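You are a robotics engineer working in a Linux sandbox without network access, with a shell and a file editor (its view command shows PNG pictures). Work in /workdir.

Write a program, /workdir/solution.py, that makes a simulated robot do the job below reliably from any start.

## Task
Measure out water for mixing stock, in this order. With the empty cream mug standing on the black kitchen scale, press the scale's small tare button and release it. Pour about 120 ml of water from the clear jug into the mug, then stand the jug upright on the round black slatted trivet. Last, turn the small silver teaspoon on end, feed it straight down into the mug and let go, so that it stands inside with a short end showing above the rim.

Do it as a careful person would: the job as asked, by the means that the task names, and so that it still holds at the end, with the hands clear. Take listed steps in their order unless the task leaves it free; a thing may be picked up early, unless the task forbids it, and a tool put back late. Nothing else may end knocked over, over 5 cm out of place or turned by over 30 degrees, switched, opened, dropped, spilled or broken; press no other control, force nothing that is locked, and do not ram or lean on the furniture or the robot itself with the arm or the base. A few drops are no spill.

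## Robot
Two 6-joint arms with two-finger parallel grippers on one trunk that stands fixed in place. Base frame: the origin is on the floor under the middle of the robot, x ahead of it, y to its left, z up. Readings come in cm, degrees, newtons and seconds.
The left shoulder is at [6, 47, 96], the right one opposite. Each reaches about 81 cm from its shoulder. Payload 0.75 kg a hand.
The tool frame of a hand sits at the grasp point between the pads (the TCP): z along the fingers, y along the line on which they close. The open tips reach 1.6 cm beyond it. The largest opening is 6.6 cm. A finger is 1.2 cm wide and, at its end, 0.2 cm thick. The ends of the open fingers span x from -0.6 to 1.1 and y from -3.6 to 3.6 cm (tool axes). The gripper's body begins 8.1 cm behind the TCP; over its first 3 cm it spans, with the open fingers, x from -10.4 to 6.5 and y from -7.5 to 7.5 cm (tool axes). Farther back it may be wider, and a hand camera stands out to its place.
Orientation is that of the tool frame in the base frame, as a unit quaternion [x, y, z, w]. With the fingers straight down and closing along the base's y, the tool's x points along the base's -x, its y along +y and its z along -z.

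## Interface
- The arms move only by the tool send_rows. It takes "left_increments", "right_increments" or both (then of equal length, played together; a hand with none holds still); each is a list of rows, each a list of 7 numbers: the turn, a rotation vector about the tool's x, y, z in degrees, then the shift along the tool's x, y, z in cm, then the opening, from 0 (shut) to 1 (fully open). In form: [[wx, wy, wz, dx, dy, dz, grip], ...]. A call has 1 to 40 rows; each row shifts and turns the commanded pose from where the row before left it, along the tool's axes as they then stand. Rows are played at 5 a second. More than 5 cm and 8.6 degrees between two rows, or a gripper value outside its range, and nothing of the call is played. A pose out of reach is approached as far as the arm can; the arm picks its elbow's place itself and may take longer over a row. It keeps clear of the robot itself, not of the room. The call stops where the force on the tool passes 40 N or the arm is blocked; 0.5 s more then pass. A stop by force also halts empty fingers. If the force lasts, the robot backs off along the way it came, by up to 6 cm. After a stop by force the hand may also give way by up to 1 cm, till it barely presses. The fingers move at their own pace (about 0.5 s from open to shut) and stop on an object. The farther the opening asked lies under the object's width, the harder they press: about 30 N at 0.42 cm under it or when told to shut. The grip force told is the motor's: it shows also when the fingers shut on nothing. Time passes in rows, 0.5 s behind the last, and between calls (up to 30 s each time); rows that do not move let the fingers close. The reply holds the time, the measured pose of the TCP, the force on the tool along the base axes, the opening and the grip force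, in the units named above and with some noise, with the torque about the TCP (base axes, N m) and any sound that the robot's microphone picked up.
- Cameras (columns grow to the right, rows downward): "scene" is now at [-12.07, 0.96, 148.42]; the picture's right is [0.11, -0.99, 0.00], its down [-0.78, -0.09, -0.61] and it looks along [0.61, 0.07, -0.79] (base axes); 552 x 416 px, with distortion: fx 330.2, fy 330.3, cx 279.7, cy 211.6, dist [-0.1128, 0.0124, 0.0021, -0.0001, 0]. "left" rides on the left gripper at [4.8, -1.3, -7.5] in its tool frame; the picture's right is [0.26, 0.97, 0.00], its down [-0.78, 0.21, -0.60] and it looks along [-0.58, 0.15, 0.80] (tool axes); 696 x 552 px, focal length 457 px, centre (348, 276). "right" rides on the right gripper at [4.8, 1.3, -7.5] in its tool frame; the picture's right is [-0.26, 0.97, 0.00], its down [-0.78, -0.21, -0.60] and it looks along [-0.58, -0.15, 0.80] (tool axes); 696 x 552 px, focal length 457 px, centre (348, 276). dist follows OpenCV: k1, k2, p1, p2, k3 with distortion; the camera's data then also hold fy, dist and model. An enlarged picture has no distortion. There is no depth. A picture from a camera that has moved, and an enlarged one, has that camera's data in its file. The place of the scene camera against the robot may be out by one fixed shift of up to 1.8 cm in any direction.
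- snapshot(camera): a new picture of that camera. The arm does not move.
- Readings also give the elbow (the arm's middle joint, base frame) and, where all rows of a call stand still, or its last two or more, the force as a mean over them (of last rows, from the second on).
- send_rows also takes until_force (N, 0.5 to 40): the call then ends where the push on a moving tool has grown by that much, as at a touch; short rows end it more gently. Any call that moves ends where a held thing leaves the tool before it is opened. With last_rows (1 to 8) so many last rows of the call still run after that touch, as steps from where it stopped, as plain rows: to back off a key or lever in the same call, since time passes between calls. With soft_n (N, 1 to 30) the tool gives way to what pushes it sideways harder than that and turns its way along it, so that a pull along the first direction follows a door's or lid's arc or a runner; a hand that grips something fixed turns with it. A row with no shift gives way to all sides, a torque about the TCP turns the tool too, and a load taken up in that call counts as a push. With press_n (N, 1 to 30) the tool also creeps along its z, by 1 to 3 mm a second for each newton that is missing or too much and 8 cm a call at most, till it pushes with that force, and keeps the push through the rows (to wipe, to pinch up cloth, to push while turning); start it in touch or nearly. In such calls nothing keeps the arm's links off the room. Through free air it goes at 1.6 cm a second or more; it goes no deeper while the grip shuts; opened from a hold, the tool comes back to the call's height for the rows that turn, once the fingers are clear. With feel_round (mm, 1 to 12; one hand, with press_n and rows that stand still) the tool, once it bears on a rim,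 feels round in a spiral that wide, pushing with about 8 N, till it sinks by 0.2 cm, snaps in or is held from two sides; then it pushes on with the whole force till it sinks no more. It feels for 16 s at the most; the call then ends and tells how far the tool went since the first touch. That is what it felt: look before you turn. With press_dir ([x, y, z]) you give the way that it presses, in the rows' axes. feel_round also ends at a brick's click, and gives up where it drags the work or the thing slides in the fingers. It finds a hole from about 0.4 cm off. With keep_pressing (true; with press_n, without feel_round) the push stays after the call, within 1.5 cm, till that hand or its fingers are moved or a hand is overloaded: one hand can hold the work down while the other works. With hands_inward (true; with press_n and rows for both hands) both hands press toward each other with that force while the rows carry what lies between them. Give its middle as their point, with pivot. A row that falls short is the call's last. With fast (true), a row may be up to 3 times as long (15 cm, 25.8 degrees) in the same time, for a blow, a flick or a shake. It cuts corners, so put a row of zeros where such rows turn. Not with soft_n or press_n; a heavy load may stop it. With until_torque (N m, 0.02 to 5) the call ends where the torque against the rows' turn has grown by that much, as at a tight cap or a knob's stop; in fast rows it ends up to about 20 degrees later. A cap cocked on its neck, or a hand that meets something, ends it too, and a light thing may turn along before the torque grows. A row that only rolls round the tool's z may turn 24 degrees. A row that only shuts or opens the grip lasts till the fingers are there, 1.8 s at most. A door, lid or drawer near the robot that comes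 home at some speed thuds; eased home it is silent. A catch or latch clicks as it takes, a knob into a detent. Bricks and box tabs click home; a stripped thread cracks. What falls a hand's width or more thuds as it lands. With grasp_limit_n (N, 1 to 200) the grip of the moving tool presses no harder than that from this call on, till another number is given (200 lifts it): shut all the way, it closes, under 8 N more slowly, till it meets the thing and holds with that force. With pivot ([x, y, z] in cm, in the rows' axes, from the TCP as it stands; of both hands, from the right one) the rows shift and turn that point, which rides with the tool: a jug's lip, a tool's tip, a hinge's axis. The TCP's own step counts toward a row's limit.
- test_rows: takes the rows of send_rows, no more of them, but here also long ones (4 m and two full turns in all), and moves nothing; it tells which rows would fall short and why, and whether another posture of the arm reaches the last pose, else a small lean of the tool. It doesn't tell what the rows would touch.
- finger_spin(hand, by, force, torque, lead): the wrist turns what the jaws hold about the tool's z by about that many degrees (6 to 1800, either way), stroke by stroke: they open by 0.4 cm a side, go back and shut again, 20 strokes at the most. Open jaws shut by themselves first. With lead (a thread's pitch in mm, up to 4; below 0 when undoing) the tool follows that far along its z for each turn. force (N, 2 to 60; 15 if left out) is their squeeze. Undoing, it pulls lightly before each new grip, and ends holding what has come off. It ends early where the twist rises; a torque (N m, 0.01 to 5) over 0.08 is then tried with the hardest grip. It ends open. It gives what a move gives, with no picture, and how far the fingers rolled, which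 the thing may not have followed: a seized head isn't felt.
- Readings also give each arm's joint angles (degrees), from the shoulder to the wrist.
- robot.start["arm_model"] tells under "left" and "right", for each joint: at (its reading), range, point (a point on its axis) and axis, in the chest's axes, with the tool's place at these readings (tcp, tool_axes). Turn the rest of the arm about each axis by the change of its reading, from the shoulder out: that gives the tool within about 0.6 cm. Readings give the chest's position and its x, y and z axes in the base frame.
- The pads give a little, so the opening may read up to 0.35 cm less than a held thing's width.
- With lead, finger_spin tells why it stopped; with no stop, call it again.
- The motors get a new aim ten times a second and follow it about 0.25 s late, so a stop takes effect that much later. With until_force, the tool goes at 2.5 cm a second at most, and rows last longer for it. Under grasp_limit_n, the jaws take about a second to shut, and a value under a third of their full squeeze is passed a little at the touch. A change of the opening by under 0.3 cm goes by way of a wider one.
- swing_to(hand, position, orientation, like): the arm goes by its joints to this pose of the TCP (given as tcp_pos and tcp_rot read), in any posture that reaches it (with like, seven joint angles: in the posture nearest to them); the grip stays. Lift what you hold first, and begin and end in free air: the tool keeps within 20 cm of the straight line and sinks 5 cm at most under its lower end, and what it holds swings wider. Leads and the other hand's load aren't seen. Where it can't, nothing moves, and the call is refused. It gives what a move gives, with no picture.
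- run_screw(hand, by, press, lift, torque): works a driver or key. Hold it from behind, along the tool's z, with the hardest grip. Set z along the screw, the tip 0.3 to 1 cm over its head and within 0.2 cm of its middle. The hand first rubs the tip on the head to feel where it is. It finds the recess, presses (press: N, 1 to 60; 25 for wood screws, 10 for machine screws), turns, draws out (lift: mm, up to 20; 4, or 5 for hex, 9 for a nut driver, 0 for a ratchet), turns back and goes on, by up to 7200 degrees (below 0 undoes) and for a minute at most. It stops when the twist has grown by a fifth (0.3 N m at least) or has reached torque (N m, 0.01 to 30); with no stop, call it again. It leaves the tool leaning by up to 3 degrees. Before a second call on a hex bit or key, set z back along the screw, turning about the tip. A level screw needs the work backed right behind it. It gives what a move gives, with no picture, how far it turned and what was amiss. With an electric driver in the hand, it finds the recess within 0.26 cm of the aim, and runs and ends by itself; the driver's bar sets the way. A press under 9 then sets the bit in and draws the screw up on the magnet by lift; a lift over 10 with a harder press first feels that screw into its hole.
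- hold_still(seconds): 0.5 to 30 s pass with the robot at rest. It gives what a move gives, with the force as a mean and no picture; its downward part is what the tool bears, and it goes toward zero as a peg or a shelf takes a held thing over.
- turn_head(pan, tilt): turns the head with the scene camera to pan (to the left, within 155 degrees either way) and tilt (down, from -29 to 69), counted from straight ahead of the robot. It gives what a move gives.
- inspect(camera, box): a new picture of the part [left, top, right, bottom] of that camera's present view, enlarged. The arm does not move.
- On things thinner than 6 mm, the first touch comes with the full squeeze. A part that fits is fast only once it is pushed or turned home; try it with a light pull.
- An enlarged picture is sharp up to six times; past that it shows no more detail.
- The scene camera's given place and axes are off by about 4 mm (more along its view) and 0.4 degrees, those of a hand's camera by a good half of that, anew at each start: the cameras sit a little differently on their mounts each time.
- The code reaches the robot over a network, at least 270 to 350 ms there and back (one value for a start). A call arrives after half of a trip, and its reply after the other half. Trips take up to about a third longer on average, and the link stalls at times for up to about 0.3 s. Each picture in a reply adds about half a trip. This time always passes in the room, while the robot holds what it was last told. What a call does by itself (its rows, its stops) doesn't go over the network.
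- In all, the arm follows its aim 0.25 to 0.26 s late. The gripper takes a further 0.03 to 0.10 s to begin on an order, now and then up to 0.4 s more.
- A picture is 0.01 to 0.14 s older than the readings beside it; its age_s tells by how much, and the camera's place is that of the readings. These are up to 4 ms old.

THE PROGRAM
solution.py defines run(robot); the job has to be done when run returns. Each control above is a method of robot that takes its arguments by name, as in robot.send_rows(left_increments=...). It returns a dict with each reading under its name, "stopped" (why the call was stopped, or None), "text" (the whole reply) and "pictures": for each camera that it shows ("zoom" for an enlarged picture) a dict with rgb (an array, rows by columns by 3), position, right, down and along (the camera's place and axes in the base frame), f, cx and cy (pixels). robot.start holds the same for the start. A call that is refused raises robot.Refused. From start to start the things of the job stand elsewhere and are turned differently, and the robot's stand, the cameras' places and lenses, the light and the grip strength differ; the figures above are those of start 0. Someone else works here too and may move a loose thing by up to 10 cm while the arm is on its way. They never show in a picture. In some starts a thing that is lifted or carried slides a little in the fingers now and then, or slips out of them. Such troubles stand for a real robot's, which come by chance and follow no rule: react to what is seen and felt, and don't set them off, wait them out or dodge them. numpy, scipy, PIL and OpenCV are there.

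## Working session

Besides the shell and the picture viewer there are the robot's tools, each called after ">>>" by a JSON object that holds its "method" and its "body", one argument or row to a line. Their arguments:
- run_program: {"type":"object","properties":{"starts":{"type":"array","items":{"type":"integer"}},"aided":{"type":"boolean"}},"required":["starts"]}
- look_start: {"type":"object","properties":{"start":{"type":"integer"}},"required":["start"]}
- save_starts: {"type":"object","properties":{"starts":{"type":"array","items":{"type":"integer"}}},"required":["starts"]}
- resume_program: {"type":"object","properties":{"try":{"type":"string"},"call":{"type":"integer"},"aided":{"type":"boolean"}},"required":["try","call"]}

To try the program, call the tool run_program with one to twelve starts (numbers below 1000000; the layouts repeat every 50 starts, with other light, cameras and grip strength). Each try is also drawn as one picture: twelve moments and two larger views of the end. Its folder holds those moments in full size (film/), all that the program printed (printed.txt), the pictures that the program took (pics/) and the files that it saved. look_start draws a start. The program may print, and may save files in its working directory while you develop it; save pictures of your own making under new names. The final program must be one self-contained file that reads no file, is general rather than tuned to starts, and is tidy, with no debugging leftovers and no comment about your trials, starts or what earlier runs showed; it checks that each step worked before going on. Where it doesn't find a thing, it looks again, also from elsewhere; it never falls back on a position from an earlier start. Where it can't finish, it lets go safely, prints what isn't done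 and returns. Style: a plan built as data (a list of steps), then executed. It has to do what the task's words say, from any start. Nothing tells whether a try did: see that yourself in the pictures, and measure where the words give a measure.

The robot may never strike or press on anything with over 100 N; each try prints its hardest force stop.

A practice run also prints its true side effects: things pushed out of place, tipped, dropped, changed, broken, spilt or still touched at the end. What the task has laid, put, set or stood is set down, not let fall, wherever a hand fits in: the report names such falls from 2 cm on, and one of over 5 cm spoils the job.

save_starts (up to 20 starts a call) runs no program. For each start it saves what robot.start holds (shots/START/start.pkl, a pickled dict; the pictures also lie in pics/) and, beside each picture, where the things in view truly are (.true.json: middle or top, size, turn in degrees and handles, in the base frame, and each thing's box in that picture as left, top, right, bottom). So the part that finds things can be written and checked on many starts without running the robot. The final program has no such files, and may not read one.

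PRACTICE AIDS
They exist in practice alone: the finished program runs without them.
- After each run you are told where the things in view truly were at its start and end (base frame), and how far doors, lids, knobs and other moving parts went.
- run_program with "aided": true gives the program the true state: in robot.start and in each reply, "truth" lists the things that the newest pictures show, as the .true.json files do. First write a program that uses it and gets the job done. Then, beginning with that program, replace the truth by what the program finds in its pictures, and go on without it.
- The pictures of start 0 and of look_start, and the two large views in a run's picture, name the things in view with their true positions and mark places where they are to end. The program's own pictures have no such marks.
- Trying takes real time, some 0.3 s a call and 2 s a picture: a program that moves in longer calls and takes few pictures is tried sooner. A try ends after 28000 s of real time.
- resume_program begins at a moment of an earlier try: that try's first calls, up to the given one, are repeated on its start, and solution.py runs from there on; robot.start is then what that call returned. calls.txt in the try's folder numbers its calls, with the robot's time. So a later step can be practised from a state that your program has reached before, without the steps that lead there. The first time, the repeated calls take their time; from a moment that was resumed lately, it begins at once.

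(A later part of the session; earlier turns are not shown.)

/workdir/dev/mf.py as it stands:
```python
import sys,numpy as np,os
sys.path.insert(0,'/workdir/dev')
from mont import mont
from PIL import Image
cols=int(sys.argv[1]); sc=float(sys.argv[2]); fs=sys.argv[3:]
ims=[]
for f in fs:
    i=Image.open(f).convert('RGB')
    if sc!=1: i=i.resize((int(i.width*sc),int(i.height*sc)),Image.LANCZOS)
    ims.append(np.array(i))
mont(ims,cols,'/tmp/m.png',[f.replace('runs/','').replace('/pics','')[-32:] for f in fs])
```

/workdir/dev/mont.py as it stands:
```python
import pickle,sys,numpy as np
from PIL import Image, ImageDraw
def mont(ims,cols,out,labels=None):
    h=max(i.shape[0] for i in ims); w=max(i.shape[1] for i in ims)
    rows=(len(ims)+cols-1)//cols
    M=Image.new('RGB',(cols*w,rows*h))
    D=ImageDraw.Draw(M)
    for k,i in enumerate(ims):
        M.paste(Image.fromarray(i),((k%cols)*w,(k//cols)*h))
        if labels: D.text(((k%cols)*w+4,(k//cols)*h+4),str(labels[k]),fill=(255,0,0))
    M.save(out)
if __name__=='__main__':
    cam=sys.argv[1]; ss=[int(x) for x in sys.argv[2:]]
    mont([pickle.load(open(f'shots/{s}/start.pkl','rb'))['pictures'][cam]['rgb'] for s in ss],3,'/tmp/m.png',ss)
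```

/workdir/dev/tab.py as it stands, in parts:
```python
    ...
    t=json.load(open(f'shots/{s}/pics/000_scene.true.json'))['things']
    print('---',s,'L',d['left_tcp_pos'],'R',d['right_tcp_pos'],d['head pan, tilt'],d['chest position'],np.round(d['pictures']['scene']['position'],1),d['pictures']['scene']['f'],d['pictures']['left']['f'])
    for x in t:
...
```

View /tmp/m.png

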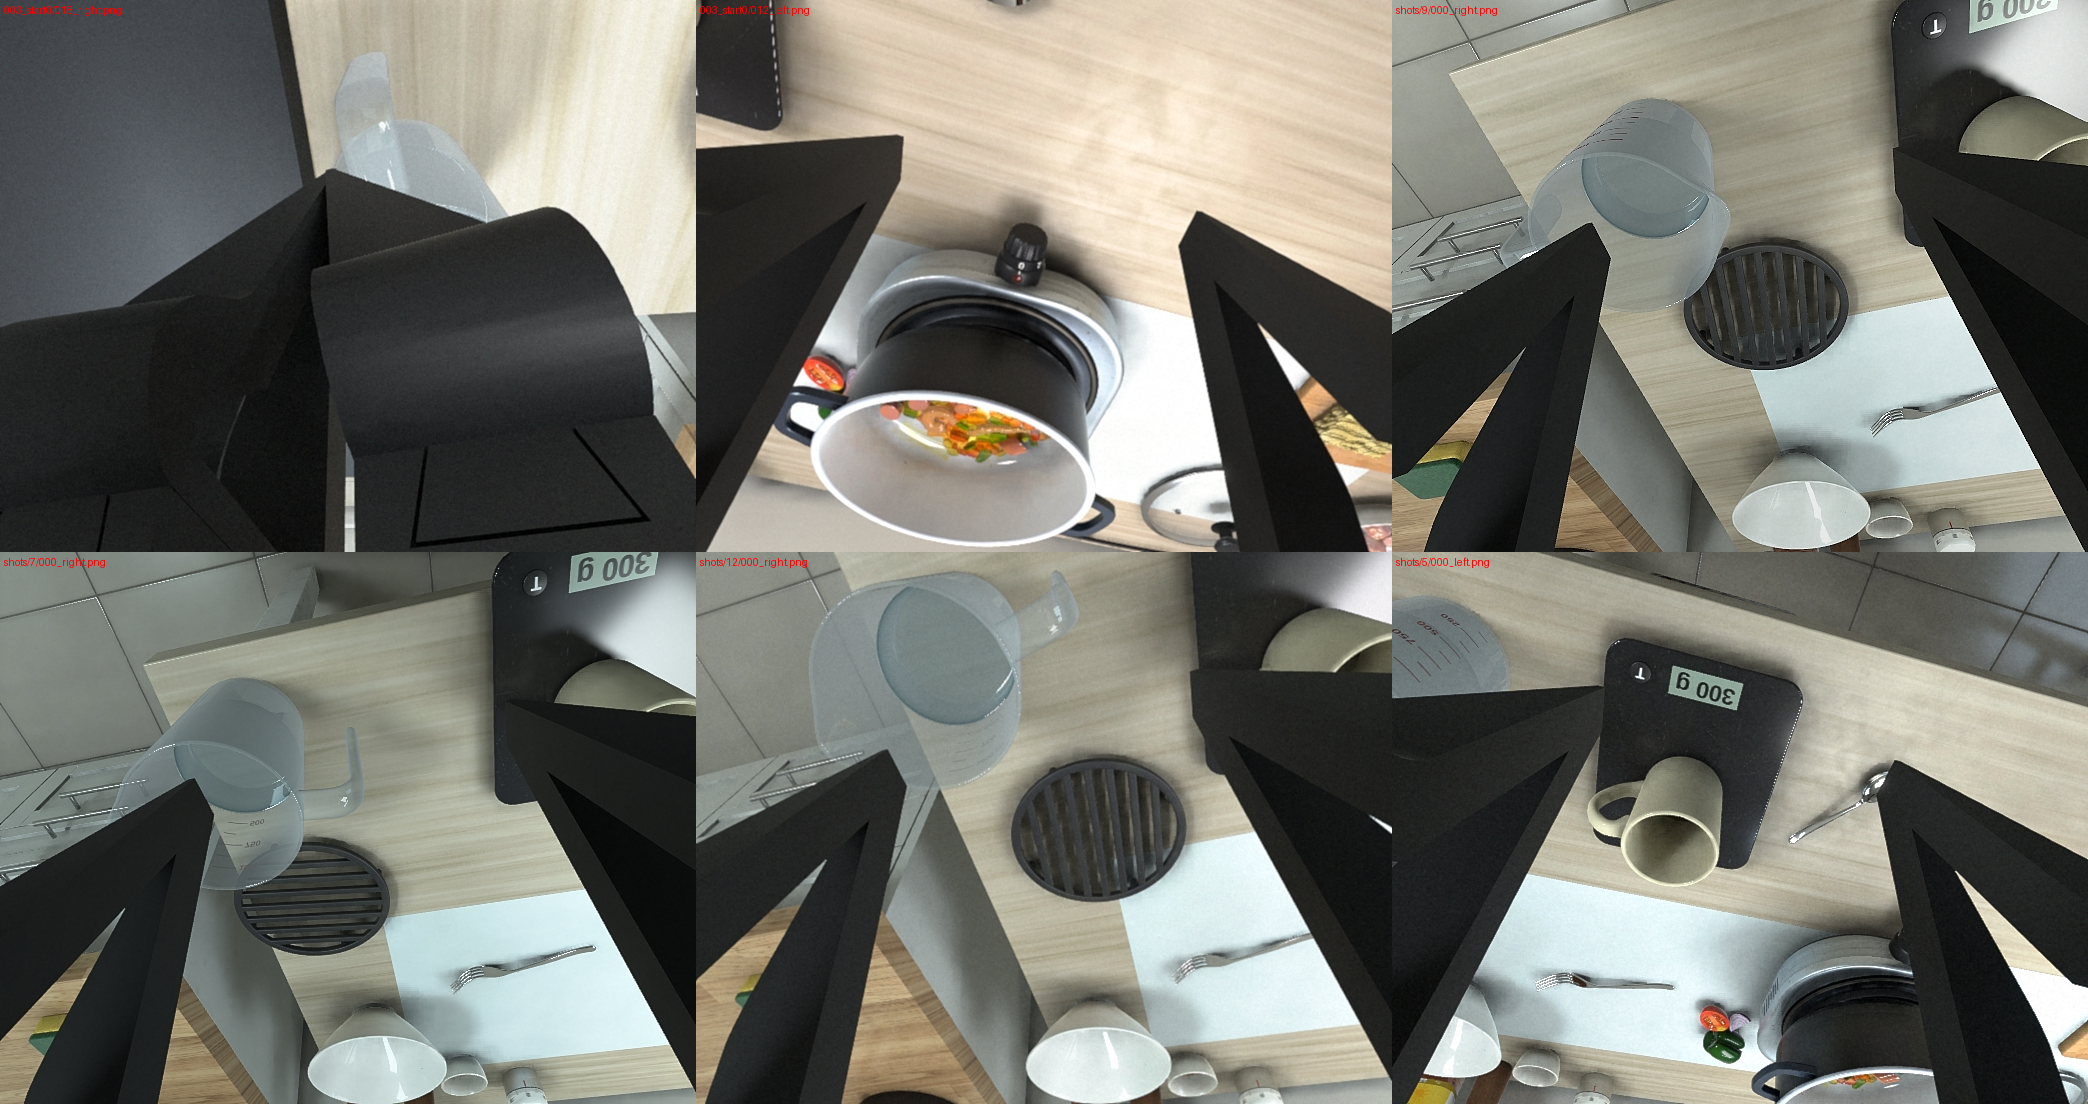

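```bash
cd /workdir; cat > dev/util.py <<'E'
import json,numpy as np,cv2,pickle
from PIL import Image
def load(f):
    f=f.replace('.png','')
    c=json.load(open(f+'.json')); p={k:(np.array(v) if isinstance(v,list) else v) for k,v in c.items()}
    p['rgb']=np.array(Image.open(f+'.png').convert('RGB')); return p
def axes(p): return np.array([p['right'],p['down'],p['along']])
def proj(p,X):
    c=(np.asarray(X,float)-p['position'])@axes(p).T
    x,y=c[...,0]/c[...,2],c[...,1]/c[...,2]
    if 'dist' in p:
        k1,k2,p1,p2,k3=p['dist']; r2=x*x+y*y; g=1+k1*r2+k2*r2**2+k3*r2**3
        x,y=x*g+2*p1*x*y+p2*(r2+2*x*x),y*g+p1*(r2+2*y*y)+2*p2*x*y
    return np.stack([p['f']*x+p['cx'],p.get('fy',p['f'])*y+p['cy']],-1)
def ray(p,uv):
    uv=np.asarray(uv,float); d=np.stack([(uv[...,0]-p['cx'])/p['f'],(uv[...,1]-p['cy'])/p['f'],np.ones(uv.shape[:-1])],-1)
    return d@axes(p)
def hit(p,uv,P0,n):
    d=ray(p,uv); t=((np.array(P0)-p['position'])@n)/(d@np.array(n,float)); return p['position']+d*t[...,None]
def grid(im,sc=2,step=50,crop=None):
    x0=y0=0
    if crop: x0,y0,x1,y1=crop; im=im[y0:y1,x0:x1]
    o=cv2.resize(im,None,fx=sc,fy=sc,interpolation=cv2.INTER_CUBIC)
    for x in range(-x0%step,im.shape[1],step):
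        for y in range(-y0%step,im.shape[0],step):
            cv2.drawMarker(o,(int((x+.5)*sc),int((y+.5)*sc)),(255,0,0),cv2.MARKER_CROSS,7)
            if y<step: cv2.putText(o,str(x+x0),(int(x*sc)+3,int(y*sc)+14),0,0.4,(255,0,0))
            if x<step: cv2.putText(o,str(y+y0),(int(x*sc)+3,int(y*sc)-3),0,0.4,(255,0,0))
    return o
def save(im,f='/tmp/m.png'): Image.fromarray(im).save(f)
def truth(s):
    return {x['name']:x for c in ('left','right','scene') for x in json.load(open(f'/workdir/shots/{s}/pics/000_{c}.true.json'))['things'] if 'centre' in x}
E
python3 - <<'E'
import sys; sys.path.insert(0,'dev')
from util import *
p=load('runs/003_start0/pics/009_zoom')
print(proj(p,[25.4,4.9,87.1]), hit(p,[[454,228],[82,153],[347,179],[334,269],[63,243]],[0,0,87.1],[0,0,1]),hit(p,[[82,153],[347,179],[334,269],[63,243]],[0,0,86.8],[0,0,1]))
p=load('runs/003_start0/pics/007_zoom')
save(grid(p['rgb'],3))
E
```

```text
[441.96000122 251.78039722] [[26.03932227  4.69905789 87.1       ]
 [27.078427   13.23517556 87.1       ]
 [27.05229499  7.21681515 87.1       ]
 [24.69814882  7.20344028 87.1       ]
 [24.69552037 13.2334876  87.1       ]] [[27.2699555  13.29523024 86.8       ]
 [27.24369565  7.24742579 86.8       ]
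 [24.87803214  7.23398549 86.8       ]
 [24.87539083 13.29353401 86.8       ]]
```

View /tmp/m.png

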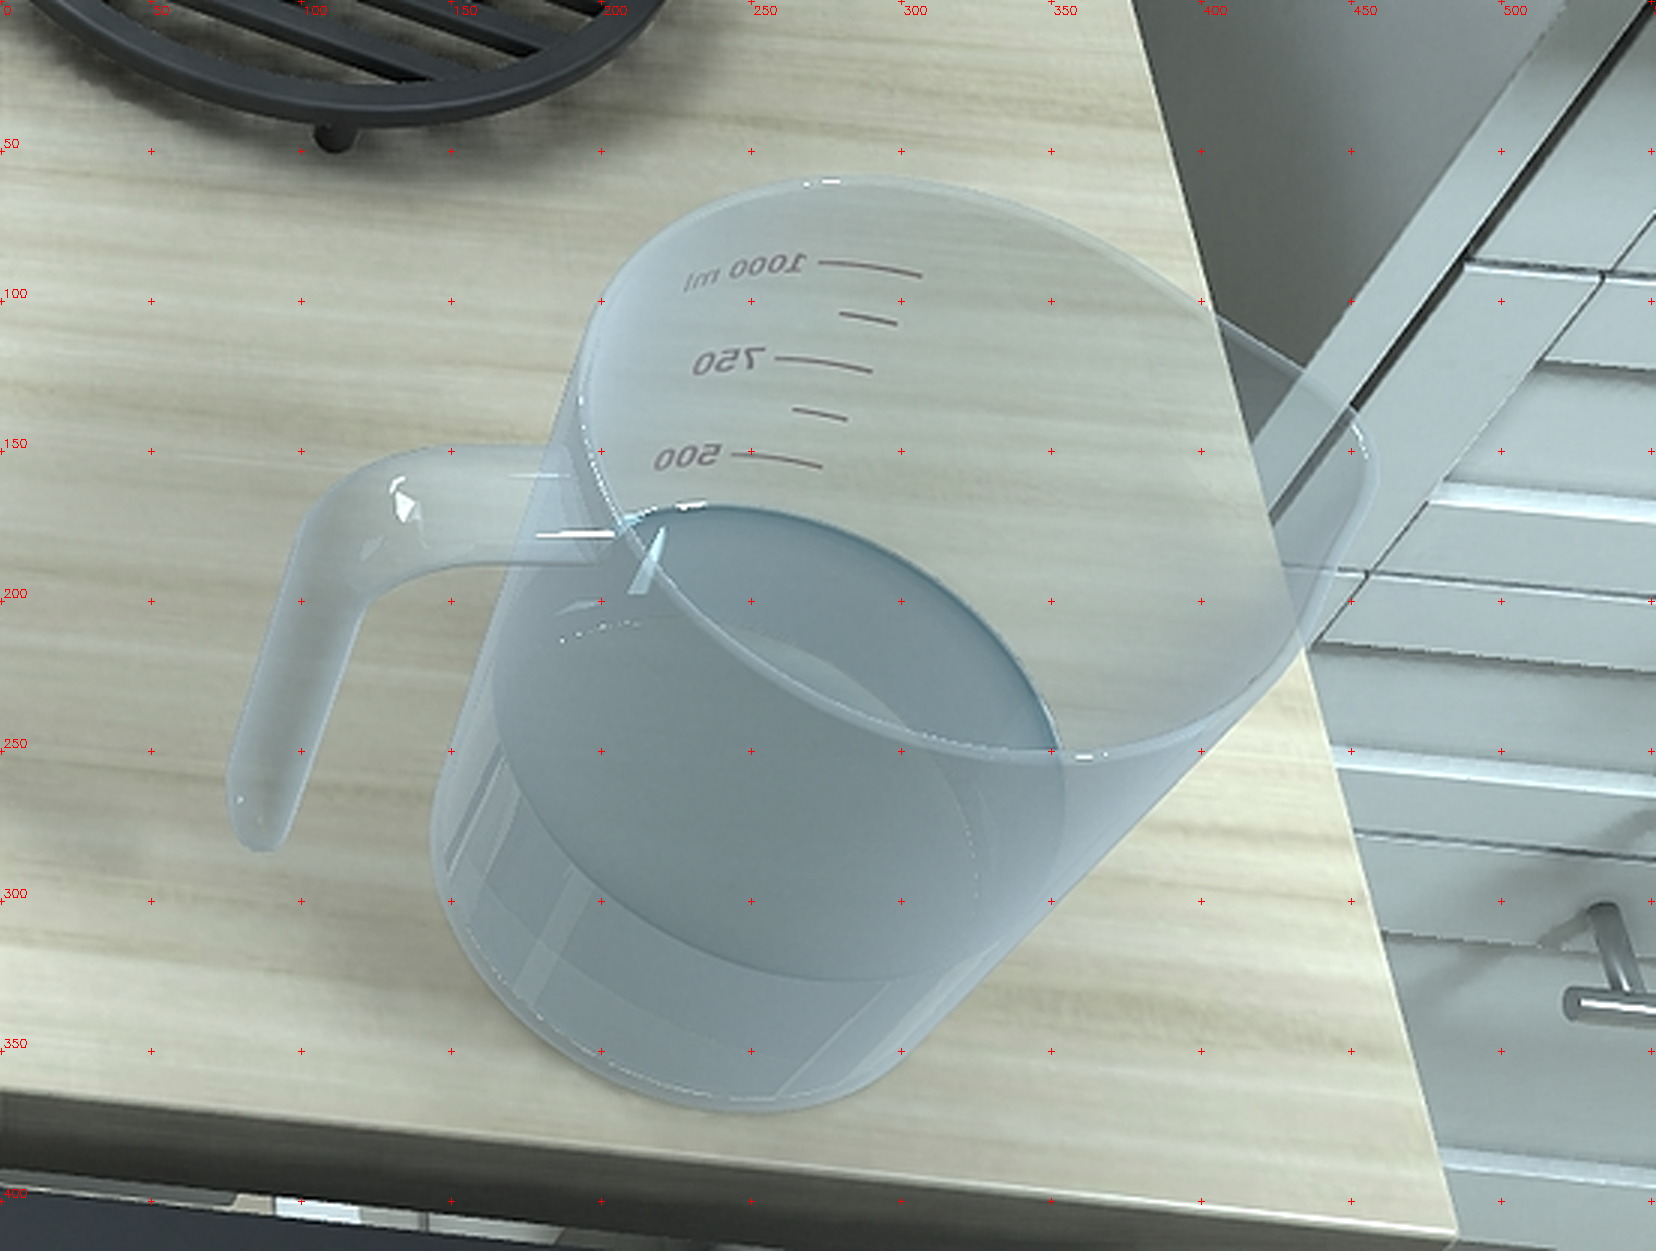

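```bash
cd /workdir; python3 - <<'E'
import sys; sys.path.insert(0,'dev')
from util import *
np.set_printoptions(precision=2,suppress=True)
p=load('runs/003_start0/pics/007_zoom'); p['position']=p['position']-[0.62,-0.2,0]
a=np.radians(99); u=np.array([np.cos(a),np.sin(a),0]); v=np.array([-u[1],u[0],0]); c=np.array([24.8,-20.2,85])
B=np.array([u,v,[0,0,1]])
rim=np.array([[870,177],[1000,200],[1130,260],[1220,315],[1310,368],[1365,420],[1380,480],[1350,550],[1310,640],[1250,700],[1150,750],[1070,765],[950,752],[820,705],[700,615],[610,510],[577,400],[600,305],[680,230],[770,188]])/3-.5
r=(hit(p,rim,[0,0,99.5],[0,0,1])-c)@B.T; print(r)
base=np.array([[432,830],[450,915],[520,1010],[620,1080],[740,1112],[850,1090]])/3-.5
print((hit(p,base,[0,0,85.2],[0,0,1])-c)@B.T)
w=np.array([[720,505],[850,530],[980,620],[1055,740],[860,980],[700,940],[560,830],[495,700]])/3-.5
for z in (90,90.5): print((hit(p,w,[0,0,z],[0,0,1])-c)@B.T)
h=np.array([[580,505],[450,505],[380,520],[335,570],[300,690],[265,800],[262,845]])/3-.5
print((hit(p,h,c,v)-c)@B.T)
E
```

```text
[[-2.2  -6.04 14.5 ]
 [-4.34 -5.41 14.5 ]
 [-6.15 -3.97 14.5 ]
 [-7.27 -2.7  14.5 ]
 [-8.38 -1.51 14.5 ]
 [-8.89 -0.39 14.5 ]
 [-8.65  0.84 14.5 ]
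 [-7.6   2.2  14.5 ]
 [-6.28  3.88 14.5 ]
 [-4.89  4.95 14.5 ]
 [-2.98  5.78 14.5 ]
 [-1.62  5.99 14.5 ]
 [ 0.18  5.67 14.5 ]
 [ 1.97  4.72 14.5 ]
 [ 3.4   2.96 14.5 ]
 [ 4.31  0.85 14.5 ]
 [ 4.27 -1.41 14.5 ]
 [ 3.34 -3.41 14.5 ]
 [ 1.5  -4.99 14.5 ]
 [-0.36 -5.87 14.5 ]]
[[ 3.3  -1.21  0.2 ]
 [ 3.39  0.69  0.2 ]
 [ 2.53  2.79  0.2 ]
 [ 0.98  4.33  0.2 ]
 [-1.12  5.09  0.2 ]
 [-3.34  4.74  0.2 ]]
[[-2.3  -5.54  5.  ]
 [-4.68 -4.84  5.  ]
 [-6.55 -2.65  5.  ]
 [-7.08  0.06  5.  ]
 [-1.87  4.83  5.  ]
 [ 0.78  3.91  5.  ]
 [ 2.73  1.54  5.  ]
 [ 3.25 -1.29  5.  ]]
[[-2.05 -5.21  5.5 ]
 [-4.41 -4.51  5.5 ]
 [-6.26 -2.34  5.5 ]
 [-6.79  0.35  5.5 ]
 [-1.63  5.08  5.5 ]
 [ 1.    4.16  5.5 ]
 [ 2.94  1.82  5.5 ]
 [ 3.45 -0.99  5.5 ]]
[[ 4.28 -0.   13.42]
 [ 6.54 -0.   13.57]
 [ 7.65 -0.   13.19]
 [ 8.08 -0.   11.7 ]
 [ 7.85 -0.    7.78]
 [ 7.68 -0.    3.83]
 [ 7.37 -0.    2.08]]
```

```bash
cd /workdir; cat > dev/base.py <<'E'
import numpy as np, os, sys, cv2, json, pickle
from scipy.spatial.transform import Rotation as Rot
np.set_printoptions(precision=2,suppress=True,linewidth=160)
def rx(a): return Rot.from_euler('x',a,degrees=True).as_matrix()
def ry(a): return Rot.from_euler('y',a,degrees=True).as_matrix()
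def rz(a): return Rot.from_euler('z',a,degrees=True).as_matrix()
def down(yaw): return rz(yaw)@np.diag([-1.,1,-1])
def axes(p): return np.array([p['right'],p['down'],p['along']])
def proj(p,X):
    c=(np.asarray(X,float)-p['position'])@axes(p).T
    x,y=c[...,0]/c[...,2],c[...,1]/c[...,2]
    if 'dist' in p:
        k1,k2,p1,p2,k3=p['dist']; r2=x*x+y*y; g=1+k1*r2+k2*r2**2+k3*r2**3
        x,y=x*g+2*p1*x*y+p2*(r2+2*x*x),y*g+p1*(r2+2*y*y)+2*p2*x*y
    return np.stack([p['f']*x+p['cx'],p.get('fy',p['f'])*y+p['cy']],-1)
class Dev:
    def __init__(s,robot):
        s.robot=robot; s.r=robot.start; s.T={}; s.note(robot.start); s.g={h:s.r[h+'_width']/6.6 for h in('left','right')}; s.scene=robot.start['pictures'].get('scene'); s.n=0
    def note(s,r):
        if 'left_tcp_pos' in r: s.r=r
        for t in r.get('truth') or []:
            if 'centre' in t: s.T[t['name']]=t
        return r
    def pose(s,h): return np.array(s.r[h+'_tcp_pos']), Rot.from_quat(s.r[h+'_tcp_rot']).as_matrix()
    def rows(s,h,way,step,turn):
        p0,R0=s.pose(h); out=[]
        for p1,R1 in way:
            p1=np.array(p1,float)
            rv=Rot.from_matrix(R0.T@R1).as_rotvec()
            n=int(max(1,np.ceil(np.linalg.norm(p1-p0)/step),np.ceil(np.degrees(np.linalg.norm(rv))/turn)))
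            R=R0
            for i in range(n):
                out.append([float(x) for x in list(np.degrees(rv/n))+list(R.T@(p1-p0)/n)+[s.g[h]]]); R=R@Rot.from_rotvec(rv/n).as_matrix()
            p0,R0=p1,R1
        return out
    def go(s,h,*way,g=None,step=3,turn=6,**kw):
        if g is not None: s.g[h]=min(1.,g)
        rows=s.rows(h,way,step,turn)
        for i in range(0,len(rows),40):
            r=s.note(s.robot.send_rows(**{h+'_increments':rows[i:i+40]},**kw))
            if r['stopped']: print('STOP',r['stopped']); break
        p,R=s.pose(h)
        print('  go',h,r['time_s'],p,'err',p-way[-1][0],np.degrees(Rot.from_matrix(R@way[-1][1].T).as_rotvec()),'F',r[h+'_ft_force'],r[h+'_moment'],'w',r[h+'_width'],r[h+'_grip_force'],'q',r[h+'_joint angles'])
        return r
    def grip(s,h,g,**kw):
        s.g[h]=g; r=s.note(s.robot.send_rows(**{h+'_increments':[[0,0,0,0,0,0,g]]*3},**kw)); print('  grip',r[h+'_width'],r[h+'_grip_force'],r['stopped']); return r
    def snap(s,c):
        r=s.note(s.robot.snapshot(camera=c)); p=r['pictures'][c]
        if c=='scene': s.scene=p
        return p
    def zoom(s,X,rad):
        if s.scene is None: s.snap('scene')
        uv=proj(s.scene,X); d=rad*s.scene['f']/np.linalg.norm(np.array(X)-s.scene['position'])
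        b=[max(0,uv[0]-d*1.33),max(0,uv[1]-d),min(552,uv[0]+d*1.33),min(416,uv[1]+d)]
        return s.note(s.robot.inspect(camera='scene',box=[int(x) for x in b]))['pictures']['zoom']
    def jug(s,lab=''):
        s.snap('scene'); j=s.T['water jug']; print('JUG',lab,{k:v for k,v in j.items() if k not in('name','box')}); return j
def jug_frame(j):
    a=j['yaw']; u=rz(a)[:,0]; c=np.array(j['centre'])-1.65*u; c[2]=j['foot_top_z'][0]; return c,rz(a)
E
cat > dev/t1.py <<'E'
def run(robot):
    d=Dev(robot); H='right'
    c,J=jug_frame(d.T['water jug']); yaw=d.T['water jug']['yaw']
    at=lambda r,z,t=0: c+J@[r,t,z]
    R=down(yaw+180)
    d.go('left',([c[0]-8,12,108],down(-90)@ry(-10)))
    d.go(H,(at(9.5,24),R),g=1)
    d.snap('right')
    for r0,z0,lean in ((9.5,10.5,0),(9.5,8.5,0),(7.8,13.0,0),(8.6,11.8,40),(7.8,13.2,80)):
        R=down(yaw+180)@ry(-lean)
        g=at(r0,z0); pre=g-7*R[:,2]
        print('=== try',r0,z0,lean,R[:,2])
        d.go(H,(pre,R),g=0.7); d.go(H,(g,R),step=1.5); d.go(H,(g,R))
        d.snap('right')
        d.grip(H,0); d.jug('gripped'); d.zoom(at(3,10),13)
        p,R1=d.pose(H)
        d.go(H,(p+[0,0,3],R1),step=0.5); d.jug('lift3')
        d.go(H,(p+[0,0,6],R1),step=0.5); d.jug('lift6'); d.zoom(at(3,14),13); d.snap('left')
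        d.note(robot.hold_still(seconds=4)); d.jug('wait')
        d.go(H,(p,R1),step=0.5); d.grip(H,0.7); j=d.jug('down')
        p,R1=d.pose(H); d.go(H,(p-7*R1[:,2],R1))
        c,J=jug_frame(j); yaw=j['yaw']
E
cat dev/base.py dev/t1.py > solution.py
```

```text
(no output)
```

>>> {"method": "run_program", "body": {
  "starts": [9],
  "aided": true
}}

```text
start 9: the program ran to its end; ended at 147 s after 98 calls; force stops 4, the hardest at 40 N; side effects: water jug tipped; spilled 398 ml or g; something was spilt; picture: runs/004_start9/film.png
truly, at the start (base frame, cm): kitchen scale tare button middle [30.4, 2.5, 86.9], slid to -0.0 (shut 0.0, open 0.2); water jug middle [35.1, -22.6, 92.2], turned -87.0 degrees; mug middle [40.8, 6.2, 91.5], turned -90.0 degrees; trivet middle [54.4, -15.7, 85.9], turned 173.0 degrees; teaspoon middle [29.5, 34.9, 85.7], turned 21.0 degrees; kitchen scale middle [39.0, 8.0, 85.9], turned -90.0 degrees
truly, at the end (base frame, cm): kitchen scale tare button middle [30.4, 2.5, 86.9], slid to -0.0 (shut 0.0, open 0.2); mug middle [40.8, 6.2, 91.5], turned -90.0 degrees; trivet middle [54.4, -15.7, 85.9], turned 173.0 degrees; teaspoon middle [29.5, 34.9, 85.7], turned 21.0 degrees; mug top [40.8, 8.0, 87.5], turned -90.0 degrees; kitchen scale middle [39.0, 8.0, 85.9], turned -90.0 degrees; sponge middle [64.0, -60.0, 92.6]; serving bowl middle [86.0, -18.5, 89.2], turned -90.0 degrees; packet drawer middle [47.6, 9.5, 73.7], slid to 0.0 (shut 0.0, open 33.0); heat knob middle [53.0, 40.8, 88.2], turned to -0.0 degrees (shut 0.0, open -250.0)
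truly, parts that move: kitchen scale tare button slides from 0 (shut) to 2 (open) mm: -0 at the start, -0 to -0 on the way, -0 at the end; packet drawer slides from 0 (shut) to 330 (open) mm: 0 at the start, 0 to 0 on the way, 0 at the end; heat knob turns from 0 (shut) to -250 (open) degrees: -0 at the start, -0 to -0 on the way, -0 at the end
adings are from after the stop); the commanded pose is now the measured one
  go right 121.2 [ 45.49 -31.21  86.97] err [-49.29 -50.48  77.45] [-23.14 -31.75 -94.15] F [10.0, -0.2, 2.1] [-0.11, -0.2, -0.02] w 4.59 0.1 q [2.8, 29.3, 0.0, 98.3, 46.4, 73.1, -119.9]
STOP stopped in row 4 (right hand): the force on the tool passed its limit at 40 N (the readings are from after the stop); the commanded pose is now the measured one
  go right 122.7 [ 46.99 -30.73  86.93] err [-41.35 -47.53  78.63] [-21.03 -31.66 -92.21] F [12.9, -1.6, 3.1] [-0.04, -0.08, 0.08] w 4.62 0.2 q [3.2, 32.5, 0.0, 92.9, 46.2, 75.7, -120.4]
STOP stopped in row 3 (right hand): the force on the tool passed its limit at 40 N (the readings are from after the stop); the commanded pose is now the measured one
  go right 124.1 [ 48.42 -30.28  86.9 ] err [-39.92 -47.08  78.6 ] [-18.94 -31.31 -90.69] F [-6.0, 0.4, -0.9] [-0.16, -0.26, -0.19] w 4.62 0.1 q [3.5, 35.6, 0.0, 87.7, 46.2, 78.2, -120.9]
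  grip 0.0 23.6 None
JUG gripped {'centre': [82.6, 14.6, 4.8], 'size': [17.3, 12.0, 14.5], 'yaw': 21.0, 'tilt': 86, 'foot_top_z': [-4.9, 14.6], 'handles': [[89.1, 17.8, 1.3]]}
  go right 129.2 [ 48.15 -30.26  88.51] err [-0.29  0.03 -1.39] [ 0.2   1.63 -0.21] F [0.1, 1.1, -8.9] [-0.07, -0.33, -0.34] w 0.0 23.6 q [3.5, 34.2, 0.0, 87.1, 45.9, 80.7, -118.2]
JUG lift3 {'centre': [82.6, 14.6, 4.8], 'size': [17.3, 12.0, 14.5], 'yaw': 21.0, 'tilt': 86, 'foot_top_z': [-4.9, 14.6], 'handles': [[89.1, 17.8, 1.3]]}
  go right 132.3 [ 48.48 -30.33  92.89] err [ 0.04 -0.04 -0.01] [-0.06 -0.08 -0.03] F [0.4, 0.2, -9.8] [-0.03, -0.31, -0.31] w 0.0 23.5 q [3.5, 30.0, 0.0, 84.7, 45.1, 84.1, -114.7]
JUG lift6 {'centre': [82.6, 14.6, 4.8], 'size': [17.3, 12.0, 14.5], 'yaw': 21.0, 'tilt': 86, 'foot_top_z': [-4.9, 14.6], 'handles': [[89.1, 17.8, 1.3]]}
JUG wait {'centre': [82.6, 14.6, 4.8], 'size': [17.3, 12.0, 14.5], 'yaw': 21.0, 'tilt': 86, 'foot_top_z': [-4.9, 14.6], 'handles': [[89.1, 17.8, 1.3]]}
  go right 142.5 [ 48.79 -30.38  88.81] err [ 0.35 -0.09  1.91] [-0.12 -2.14  0.16] F [-1.7, -1.0, 4.9] [0.18, 0.34, 0.19] w 0.0 23.7 q [3.5, 33.3, 0.0, 87.3, 45.7, 78.6, -120.4]
  grip 4.62 0.0 None
JUG down {'centre': [82.6, 14.6, 4.8], 'size': [17.3, 12.0, 14.5], 'yaw': 21.0, 'tilt': 86, 'foot_top_z': [-4.9, 14.6], 'handles': [[89.1, 17.8, 1.3]]}
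  go right 146.5 [ 50.03 -34.97  92.  ] err [-0.27  0.24 -1.63] [ 0.23  1.61 -0.12] F [-6.7, 1.2, -5.7] [0.01, -0.33, -0.26] w 4.62 0.1 q [-2.1, 33.3, 0.0, 80.7, 43.1, 87.9, -118.3]
```

```bash
cd /workdir; cut -c1-210 runs/004_start9/printed.txt | head -62; ls runs/004_start9/pics | grep png | head -50
```

```text
  go left 3.9 [ 27.18  11.71 107.37] err [ 0.17 -0.29 -0.63] [0.92 0.69 0.43] F [9.8, -16.5, 8.1] [0.42, 0.17, 0.01] w 6.6 0.0 q [56.4, 5.2, 0.0, 81.4, 5.5, 86.2, -33.3]
  go right 8.0 [ 35.69 -30.36 108.46] err [ 0.18  0.08 -0.54] [-0.27  1.21 -0.16] F [14.3, 9.2, 7.8] [-0.27, 0.34, -0.04] w 6.6 0.1 q [29.1, -2.7, 0.0, 88.6, 0.3, 95.3, -63.8]
=== try 9.5 10.5 0 [ 0.  0. -1.]
  go right 9.8 [ 35.56 -30.59 102.61] err [ 0.05 -0.15  0.11] [-0.01  0.32 -0.08] F [13.2, 7.0, 4.1] [-0.08, 0.33, 0.0] w 4.59 0.0 q [29.0, -3.4, 0.0, 100.6, 0.1, 83.1, -63.9]
  go right 11.7 [ 35.71 -30.39  96.46] err [0.2  0.05 0.96] [ 0.94 -1.84  0.32] F [1.3, 0.0, 6.1] [-0.11, 0.39, -0.01] w 4.59 0.1 q [29.2, -1.9, 0.0, 110.9, -0.1, 68.9, -64.0]
  go right 12.8 [ 35.54 -30.42  95.47] err [ 0.03  0.02 -0.03] [ 0.34 -0.48 -0.25] F [0.6, -1.6, 6.4] [-0.11, 0.01, 0.04] w 4.59 0.1 q [29.3, -0.6, 0.0, 111.3, 0.0, 68.7, -63.6]
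  grip 2.18 29.6 None
JUG gripped {'centre': [35.1, -22.6, 92.3], 'size': [17.3, 12.0, 14.5], 'yaw': -87.0, 'tilt': 0, 'foot_top_z': [85.0, 99.5], 'handles': [[35.5, -30.6, 93.0]]}
  go right 18.0 [ 35.25 -30.49  96.92] err [-0.26 -0.08 -1.47] [-1.26  2.   -0.08] F [-1.5, 0.7, -11.7] [0.06, -0.36, -0.02] w 2.18 30.1 q [29.5, -0.5, 0.0, 108.3, 0.0, 74.2, -63.2]
JUG lift3 {'centre': [34.9, -22.9, 92.9], 'size': [17.3, 12.0, 14.5], 'yaw': -88.0, 'tilt': 7, 'foot_top_z': [84.6, 101.2], 'handles': [[35.2, -30.8, 94.5]]}
  go right 21.2 [ 35.44 -30.32 100.99] err [-0.07  0.09 -0.4 ] [-0.35  0.96  0.32] F [2.0, 2.5, -12.8] [-0.05, -0.4, 0.02] w 2.18 30.3 q [29.5, -2.8, 0.0, 102.9, 0.1, 80.4, -63.7]
JUG lift6 {'centre': [35.2, -24.3, 94.3], 'size': [17.3, 12.0, 14.5], 'yaw': -88.0, 'tilt': 28, 'foot_top_z': [83.9, 104.8], 'handles': [[35.4, -31.1, 98.7]]}
JUG wait {'centre': [35.3, -24.4, 94.4], 'size': [17.3, 12.0, 14.5], 'yaw': -88.0, 'tilt': 29, 'foot_top_z': [83.8, 105.0], 'handles': [[35.5, -31.1, 98.9]]}
  go right 31.3 [ 35.79 -30.49  97.23] err [ 0.28 -0.08  1.84] [ 1.02 -2.08  0.08] F [0.4, -2.0, 8.1] [0.01, 0.55, 0.03] w 2.18 30.1 q [29.1, -2.8, 0.0, 110.4, -0.2, 69.6, -63.8]
  grip 4.66 0.0 None
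JUG down {'centre': [36.0, -23.7, 92.2], 'size': [17.3, 12.0, 14.5], 'yaw': -90.0, 'tilt': 0, 'foot_top_z': [85.0, 99.5], 'handles': [[35.9, -31.8, 93.0]]}
  go right 35.3 [ 35.61 -30.6  102.6 ] err [ 0.12  0.04 -1.5 ] [-0.77  1.52  0.08] F [1.7, 0.9, -8.7] [0.08, -0.35, 0.0] w 4.66 0.1 q [29.1, -4.3, 0.0, 101.5, -0.2, 81.7, -63.8]
=== try 9.5 8.5 0 [ 0.  0. -1.]
  go right 36.4 [ 35.97 -31.42 101.62] err [-0.03  0.13  1.12] [ 0.57 -1.22  0.16] F [5.7, 4.7, 5.1] [-0.27, 0.31, 0.03] w 4.66 0.1 q [27.5, -4.3, 0.0, 103.4, 0.0, 79.5, -62.8]
  go right 38.4 [ 36.05 -31.42  93.97] err [0.05 0.13 0.47] [ 0.49 -0.49 -0.16] F [0.8, 1.3, 6.5] [-0.3, 0.3, 0.01] w 4.66 0.0 q [27.3, 0.3, 0.0, 113.3, 0.2, 65.7, -62.7]
  go right 39.4 [ 35.97 -31.45  93.43] err [-0.03  0.1  -0.07] [ 0.41 -0.24 -0.16] F [2.0, 1.0, 7.1] [-0.17, 0.39, 0.03] w 4.66 0.0 q [27.3, 0.7, 0.0, 113.9, 0.2, 65.0, -62.8]
  grip 2.18 29.8 None
JUG gripped {'centre': [36.0, -23.7, 92.3], 'size': [17.3, 12.0, 14.5], 'yaw': -90.0, 'tilt': 0, 'foot_top_z': [85.0, 99.5], 'handles': [[35.9, -31.8, 93.0]]}
  go right 44.6 [ 35.69 -31.64  94.74] err [-0.28 -0.14 -1.67] [-1.21  2.35  0.01] F [1.1, 0.1, -12.2] [0.06, -0.41, 0.03] w 2.18 30.5 q [27.2, 0.8, 0.0, 111.2, 0.2, 70.2, -62.8]
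JUG lift3 {'centre': [35.8, -23.9, 92.8], 'size': [17.3, 12.0, 14.5], 'yaw': -91.0, 'tilt': 6, 'foot_top_z': [84.6, 101.0], 'handles': [[35.6, -31.9, 94.3]]}
  go right 48.0 [ 35.95 -31.53  99.19] err [-0.02 -0.03 -0.22] [-0.4   0.57  0.08] F [2.9, 1.5, -13.3] [0.08, -0.27, -0.01] w 2.18 30.4 q [27.2, -2.4, 0.0, 106.0, 0.1, 76.8, -62.7]
JUG lift6 {'centre': [36.1, -24.7, 94.3], 'size': [17.3, 12.0, 14.5], 'yaw': -91.0, 'tilt': 28, 'foot_top_z': [83.9, 104.8], 'handles': [[35.9, -31.5, 98.7]]}
JUG wait {'centre': [36.1, -24.7, 94.4], 'size': [17.3, 12.0, 14.5], 'yaw': -91.0, 'tilt': 29, 'foot_top_z': [83.8, 105.0], 'handles': [[36.0, -31.4, 98.9]]}
  go right 58.5 [ 36.25 -31.53  94.96] err [ 0.28 -0.03  1.55] [ 0.89 -2.35 -0.09] F [2.0, -1.4, 6.6] [-0.12, 0.51, 0.09] w 2.18 29.7 q [27.1, -1.5, 0.0, 113.6, -0.1, 65.1, -62.7]
  grip 4.66 0.0 None
JUG down {'centre': [36.6, -24.5, 92.2], 'size': [17.3, 12.0, 14.5], 'yaw': -92.0, 'tilt': 0, 'foot_top_z': [85.0, 99.5], 'handles': [[36.3, -32.6, 93.0]]}
  go right 62.9 [ 35.89 -31.62 100.39] err [-0.03  0.08 -1.51] [-0.64  1.95 -0.07] F [2.2, 0.7, -8.3] [0.06, -0.39, 0.03] w 4.66 0.1 q [27.1, -3.9, 0.0, 105.4, 0.2, 77.6, -62.7]
=== try 7.8 13.0 0 [ 0.  0. -1.]
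  go right 64.2 [ 36.21 -30.77 105.65] err [-0.18 -0.12  0.65] [ 0.55 -1.06  0.06] F [-4.7, -3.7, -7.5] [0.24, -0.26, 0.01] w 4.66 0.1 q [28.3, -4.0, 0.0, 95.3, 0.0, 87.4, -59.8]
  go right 66.2 [ 36.54 -30.6   99.04] err [0.15 0.05 1.04] [ 0.31 -0.82  0.06] F [0.9, 0.0, 6.8] [-0.33, 0.3, 0.04] w 4.66 0.0 q [28.3, -1.4, 0.0, 105.1, -0.2, 75.4, -59.7]
  go right 67.2 [ 36.43 -30.62  98.01] err [0.04 0.03 0.01] [ 0.08 -0.24 -0.11] F [0.5, 0.4, 7.6] [-0.34, 0.33, 0.04] w 4.66 0.1 q [28.3, -0.7, 0.0, 106.3, -0.1, 74.2, -59.6]
  grip 1.84 29.9 None
JUG gripped {'centre': [36.6, -24.5, 92.2], 'size': [17.3, 12.0, 14.5], 'yaw': -92.0, 'tilt': 0, 'foot_top_z': [85.0, 99.5], 'handles': [[36.3, -32.6, 93.0]]}
  go right 72.5 [ 36.18 -30.7   99.63] err [-0.24 -0.08 -1.29] [-0.94  1.64 -0.16] F [-6.4, -3.8, -11.4] [0.05, -0.36, 0.03] w 1.87 29.7 q [28.5, -0.6, 0.0, 103.0, -0.2, 79.4, -59.5]
JUG lift3 {'centre': [36.3, -25.5, 93.1], 'size': [17.3, 12.0, 14.5], 'yaw': -93.0, 'tilt': 9, 'foot_top_z': [84.6, 101.7], 'handles': [[36.0, -33.4, 95.0]]}
  go right 75.8 [ 36.6  -30.54 102.99] err [ 0.18  0.08 -0.93] [-0.87  1.39 -0.16] F [1.5, 1.2, -14.4] [0.07, -0.43, -0.01] w 1.84 29.8 q [28.4, -1.0, 0.0, 97.0, -0.2, 85.5, -59.5]
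JUG lift6 {'centre': [36.6, -29.2, 95.2], 'size': [17.3, 12.0, 14.5], 'yaw': -92.0, 'tilt': 38, 'foot_top_z': [84.1, 106.2], 'handles': [[36.4, -35.1, 100.6]]}
JUG wait {'centre': [36.7, -29.1, 95.4], 'size': [17.3, 12.0, 14.5], 'yaw': -93.0, 'tilt': 37, 'foot_top_z': [84.4, 106.5], 'handles': [[36.4, -35.1, 100.9]]}
STOP stopped in row 11 (right hand): the force on the tool passed its limit at 40 N (the readings are from after the stop); the commanded pose is now the measured one
  go right 86.0 [ 36.96 -30.38 101.82] err [0.54 0.24 3.9 ] [ 2.91 -5.32  0.  ] F [-3.0, -3.1, -1.6] [0.21, -0.19, 0.0] w 1.77 29.9 q [28.3, -4.9, 0.0, 104.0, -0.1, 74.8, -59.8]
  grip 4.66 0.5 None
JUG down {'centre': [36.2, -29.0, 94.5], 'size': [17.3, 12.0, 14.5], 'yaw': -97.0, 'tilt': 38, 'foot_top_z': [83.0, 106.0], 'handles': [[35.4, -34.9, 99.9]]}
  go right 90.1 [ 36.47 -30.7  107.79] err [ 0.18  0.04 -1.  ] [-0.87  1.23 -0.09] F [1.3, 1.6, -8.7] [0.09, -0.38, -0.04] w 4.66 0.1 q [28.3, -5.7, 0.0, 93.3, -0.3, 87.7, -59.8]
=== try 8.6 11.8 40 [ 0.08  0.64 -0.77]
  go right 92.3 [ 34.9  -40.2  101.43] err [0.1  0.16 1.27] [ 0.56 -2.58  0.46] F [1.0, 1.3, 4.5] [-0.26, -0.28, -0.23] w 4.66 0.1 q [-12.8, -12.9, 0.0, 122.4, 42.0, 77.4, -109.4]
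  go right 94.4 [ 35.2  -36.04  94.89] err [-0.15 -0.14  0.09] [ 0.4   0.25 -0.15] F [1.0, -2.1, 7.8] [0.13, 0.26, 0.31] w 4.66 0.0 q [-3.9, -6.4, 0.0, 129.4, 46.1, 63.7, -110.5]
  go right 95.4 [ 35.21 -35.85  94.65] err [-0.14  0.05 -0.15] [0.24 0.54 0.04] F [-3.8, -2.3, 4.2] [0.09, 0.26, 0.37] w 4.66 0.0 q [-3.4, -6.0, 0.0, 129.4, 46.1, 63.3, -110.3]
  grip 0.0 23.6 None
JUG gripped {'centre': [82.6, 14.6, 4.8], 'size': [17.3, 12.0, 14.5], 'yaw': 21.0, 'tilt': 86, 'foot_top_z': [-4.9, 14.6], 'handles': [[89.1, 17.8, 1.3]]}
  go right 100.7 [ 35.18 -35.77  96.45] err [-0.07  0.08 -1.11] [0.02 1.46 0.01] F [1.7, 0.2, -10.4] [-0.08, -0.35, -0.34] w 0.0 23.7 q [-3.1, -7.4, 0.0, 126.8, 44.2, 66.9, -105.6]
JUG lift3 {'centre': [82.6, 14.6, 4.8], 'size': [17.3, 12.0, 14.5], 'yaw': 21.0, 'tilt': 86, 'foot_top_z': [-4.9, 14.6], 'handles': [[89.1, 17.8, 1.3]]}
  go right 103.9 [ 35.19 -35.82 100.57] err [-0.06  0.03  0.01] [0.02 0.3  0.11] F [2.4, 2.2, -9.0] [-0.28, -0.33, -0.23] w 0.0 23.8 q [-3.3, -11.4, 0.0, 122.4, 42.3, 72.5, -100.4]
JUG lift6 {'centre': [82.6, 14.6, 4.8], 'size': [17.3, 12.0, 14.5], 'yaw': 21.0, 'tilt': 86, 'foot_top_z': [-4.9, 14.6], 'handles': [[89.1, 17.8, 1.3]]}
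JUG wait {'centre': [82.6, 14.6, 4.8], 'size': [17.3, 12.0, 14.5], 'yaw': 21.0, 'tilt': 86, 'foot_top_z': [-4.9, 14.6], 'handles': [[89.1, 17.8, 1.3]]}
  go right 114.2 [ 35.48 -35.86  95.51] err [ 0.23 -0.01  0.95] [-0.   -1.7   0.15] F [0.3, -2.1, 7.2] [0.04, 0.32, 0.29] w 0.0 23.8 q [-3.4, -7.2, 0.0, 128.8, 46.1, 63.5, -110.2]
  grip 4.66 0.0 None
JUG down {'centre': [82.6, 14.6, 4.8], 'size': [17.3, 12.0, 14.5], 'yaw': 21.0, 'tilt': 86, 'foot_top_z': [-4.9, 14.6], 'handles': [[89.1, 17.8, 1.3]]}
000_left.png
000_right.png
000_scene.png
004_right.png
008_right.png
011_scene.png
012_zoom.png
014_scene.png
016_scene.png
017_zoom.png
018_left.png
021_scene.png
025_scene.png
031_right.png
033_scene.png
034_zoom.png
036_scene.png
038_scene.png
039_zoom.png
040_left.png
043_scene.png
047_scene.png
053_right.png
055_scene.png
056_zoom.png
058_scene.png
060_scene.png
061_zoom.png
062_left.png
065_scene.png
069_scene.png
075_right.png
077_scene.png
078_zoom.png
080_scene.png
082_scene.png
083_zoom.png
084_left.png
087_scene.png
091_scene.png
097_right.png
099_scene.png
100_zoom.png
102_scene.png
104_scene.png
105_zoom.png
106_left.png
108_scene.png
111_scene.png
```

```bash
cd /workdir/runs/004_start9/pics; python3 /workdir/dev/mf.py 3 0.9 008_right.png 012_zoom.png 017_zoom.png 018_left.png 034_zoom.png 039_zoom.png 053_right.png 056_zoom.png 061_zoom.png
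```

```text
(no output)
```

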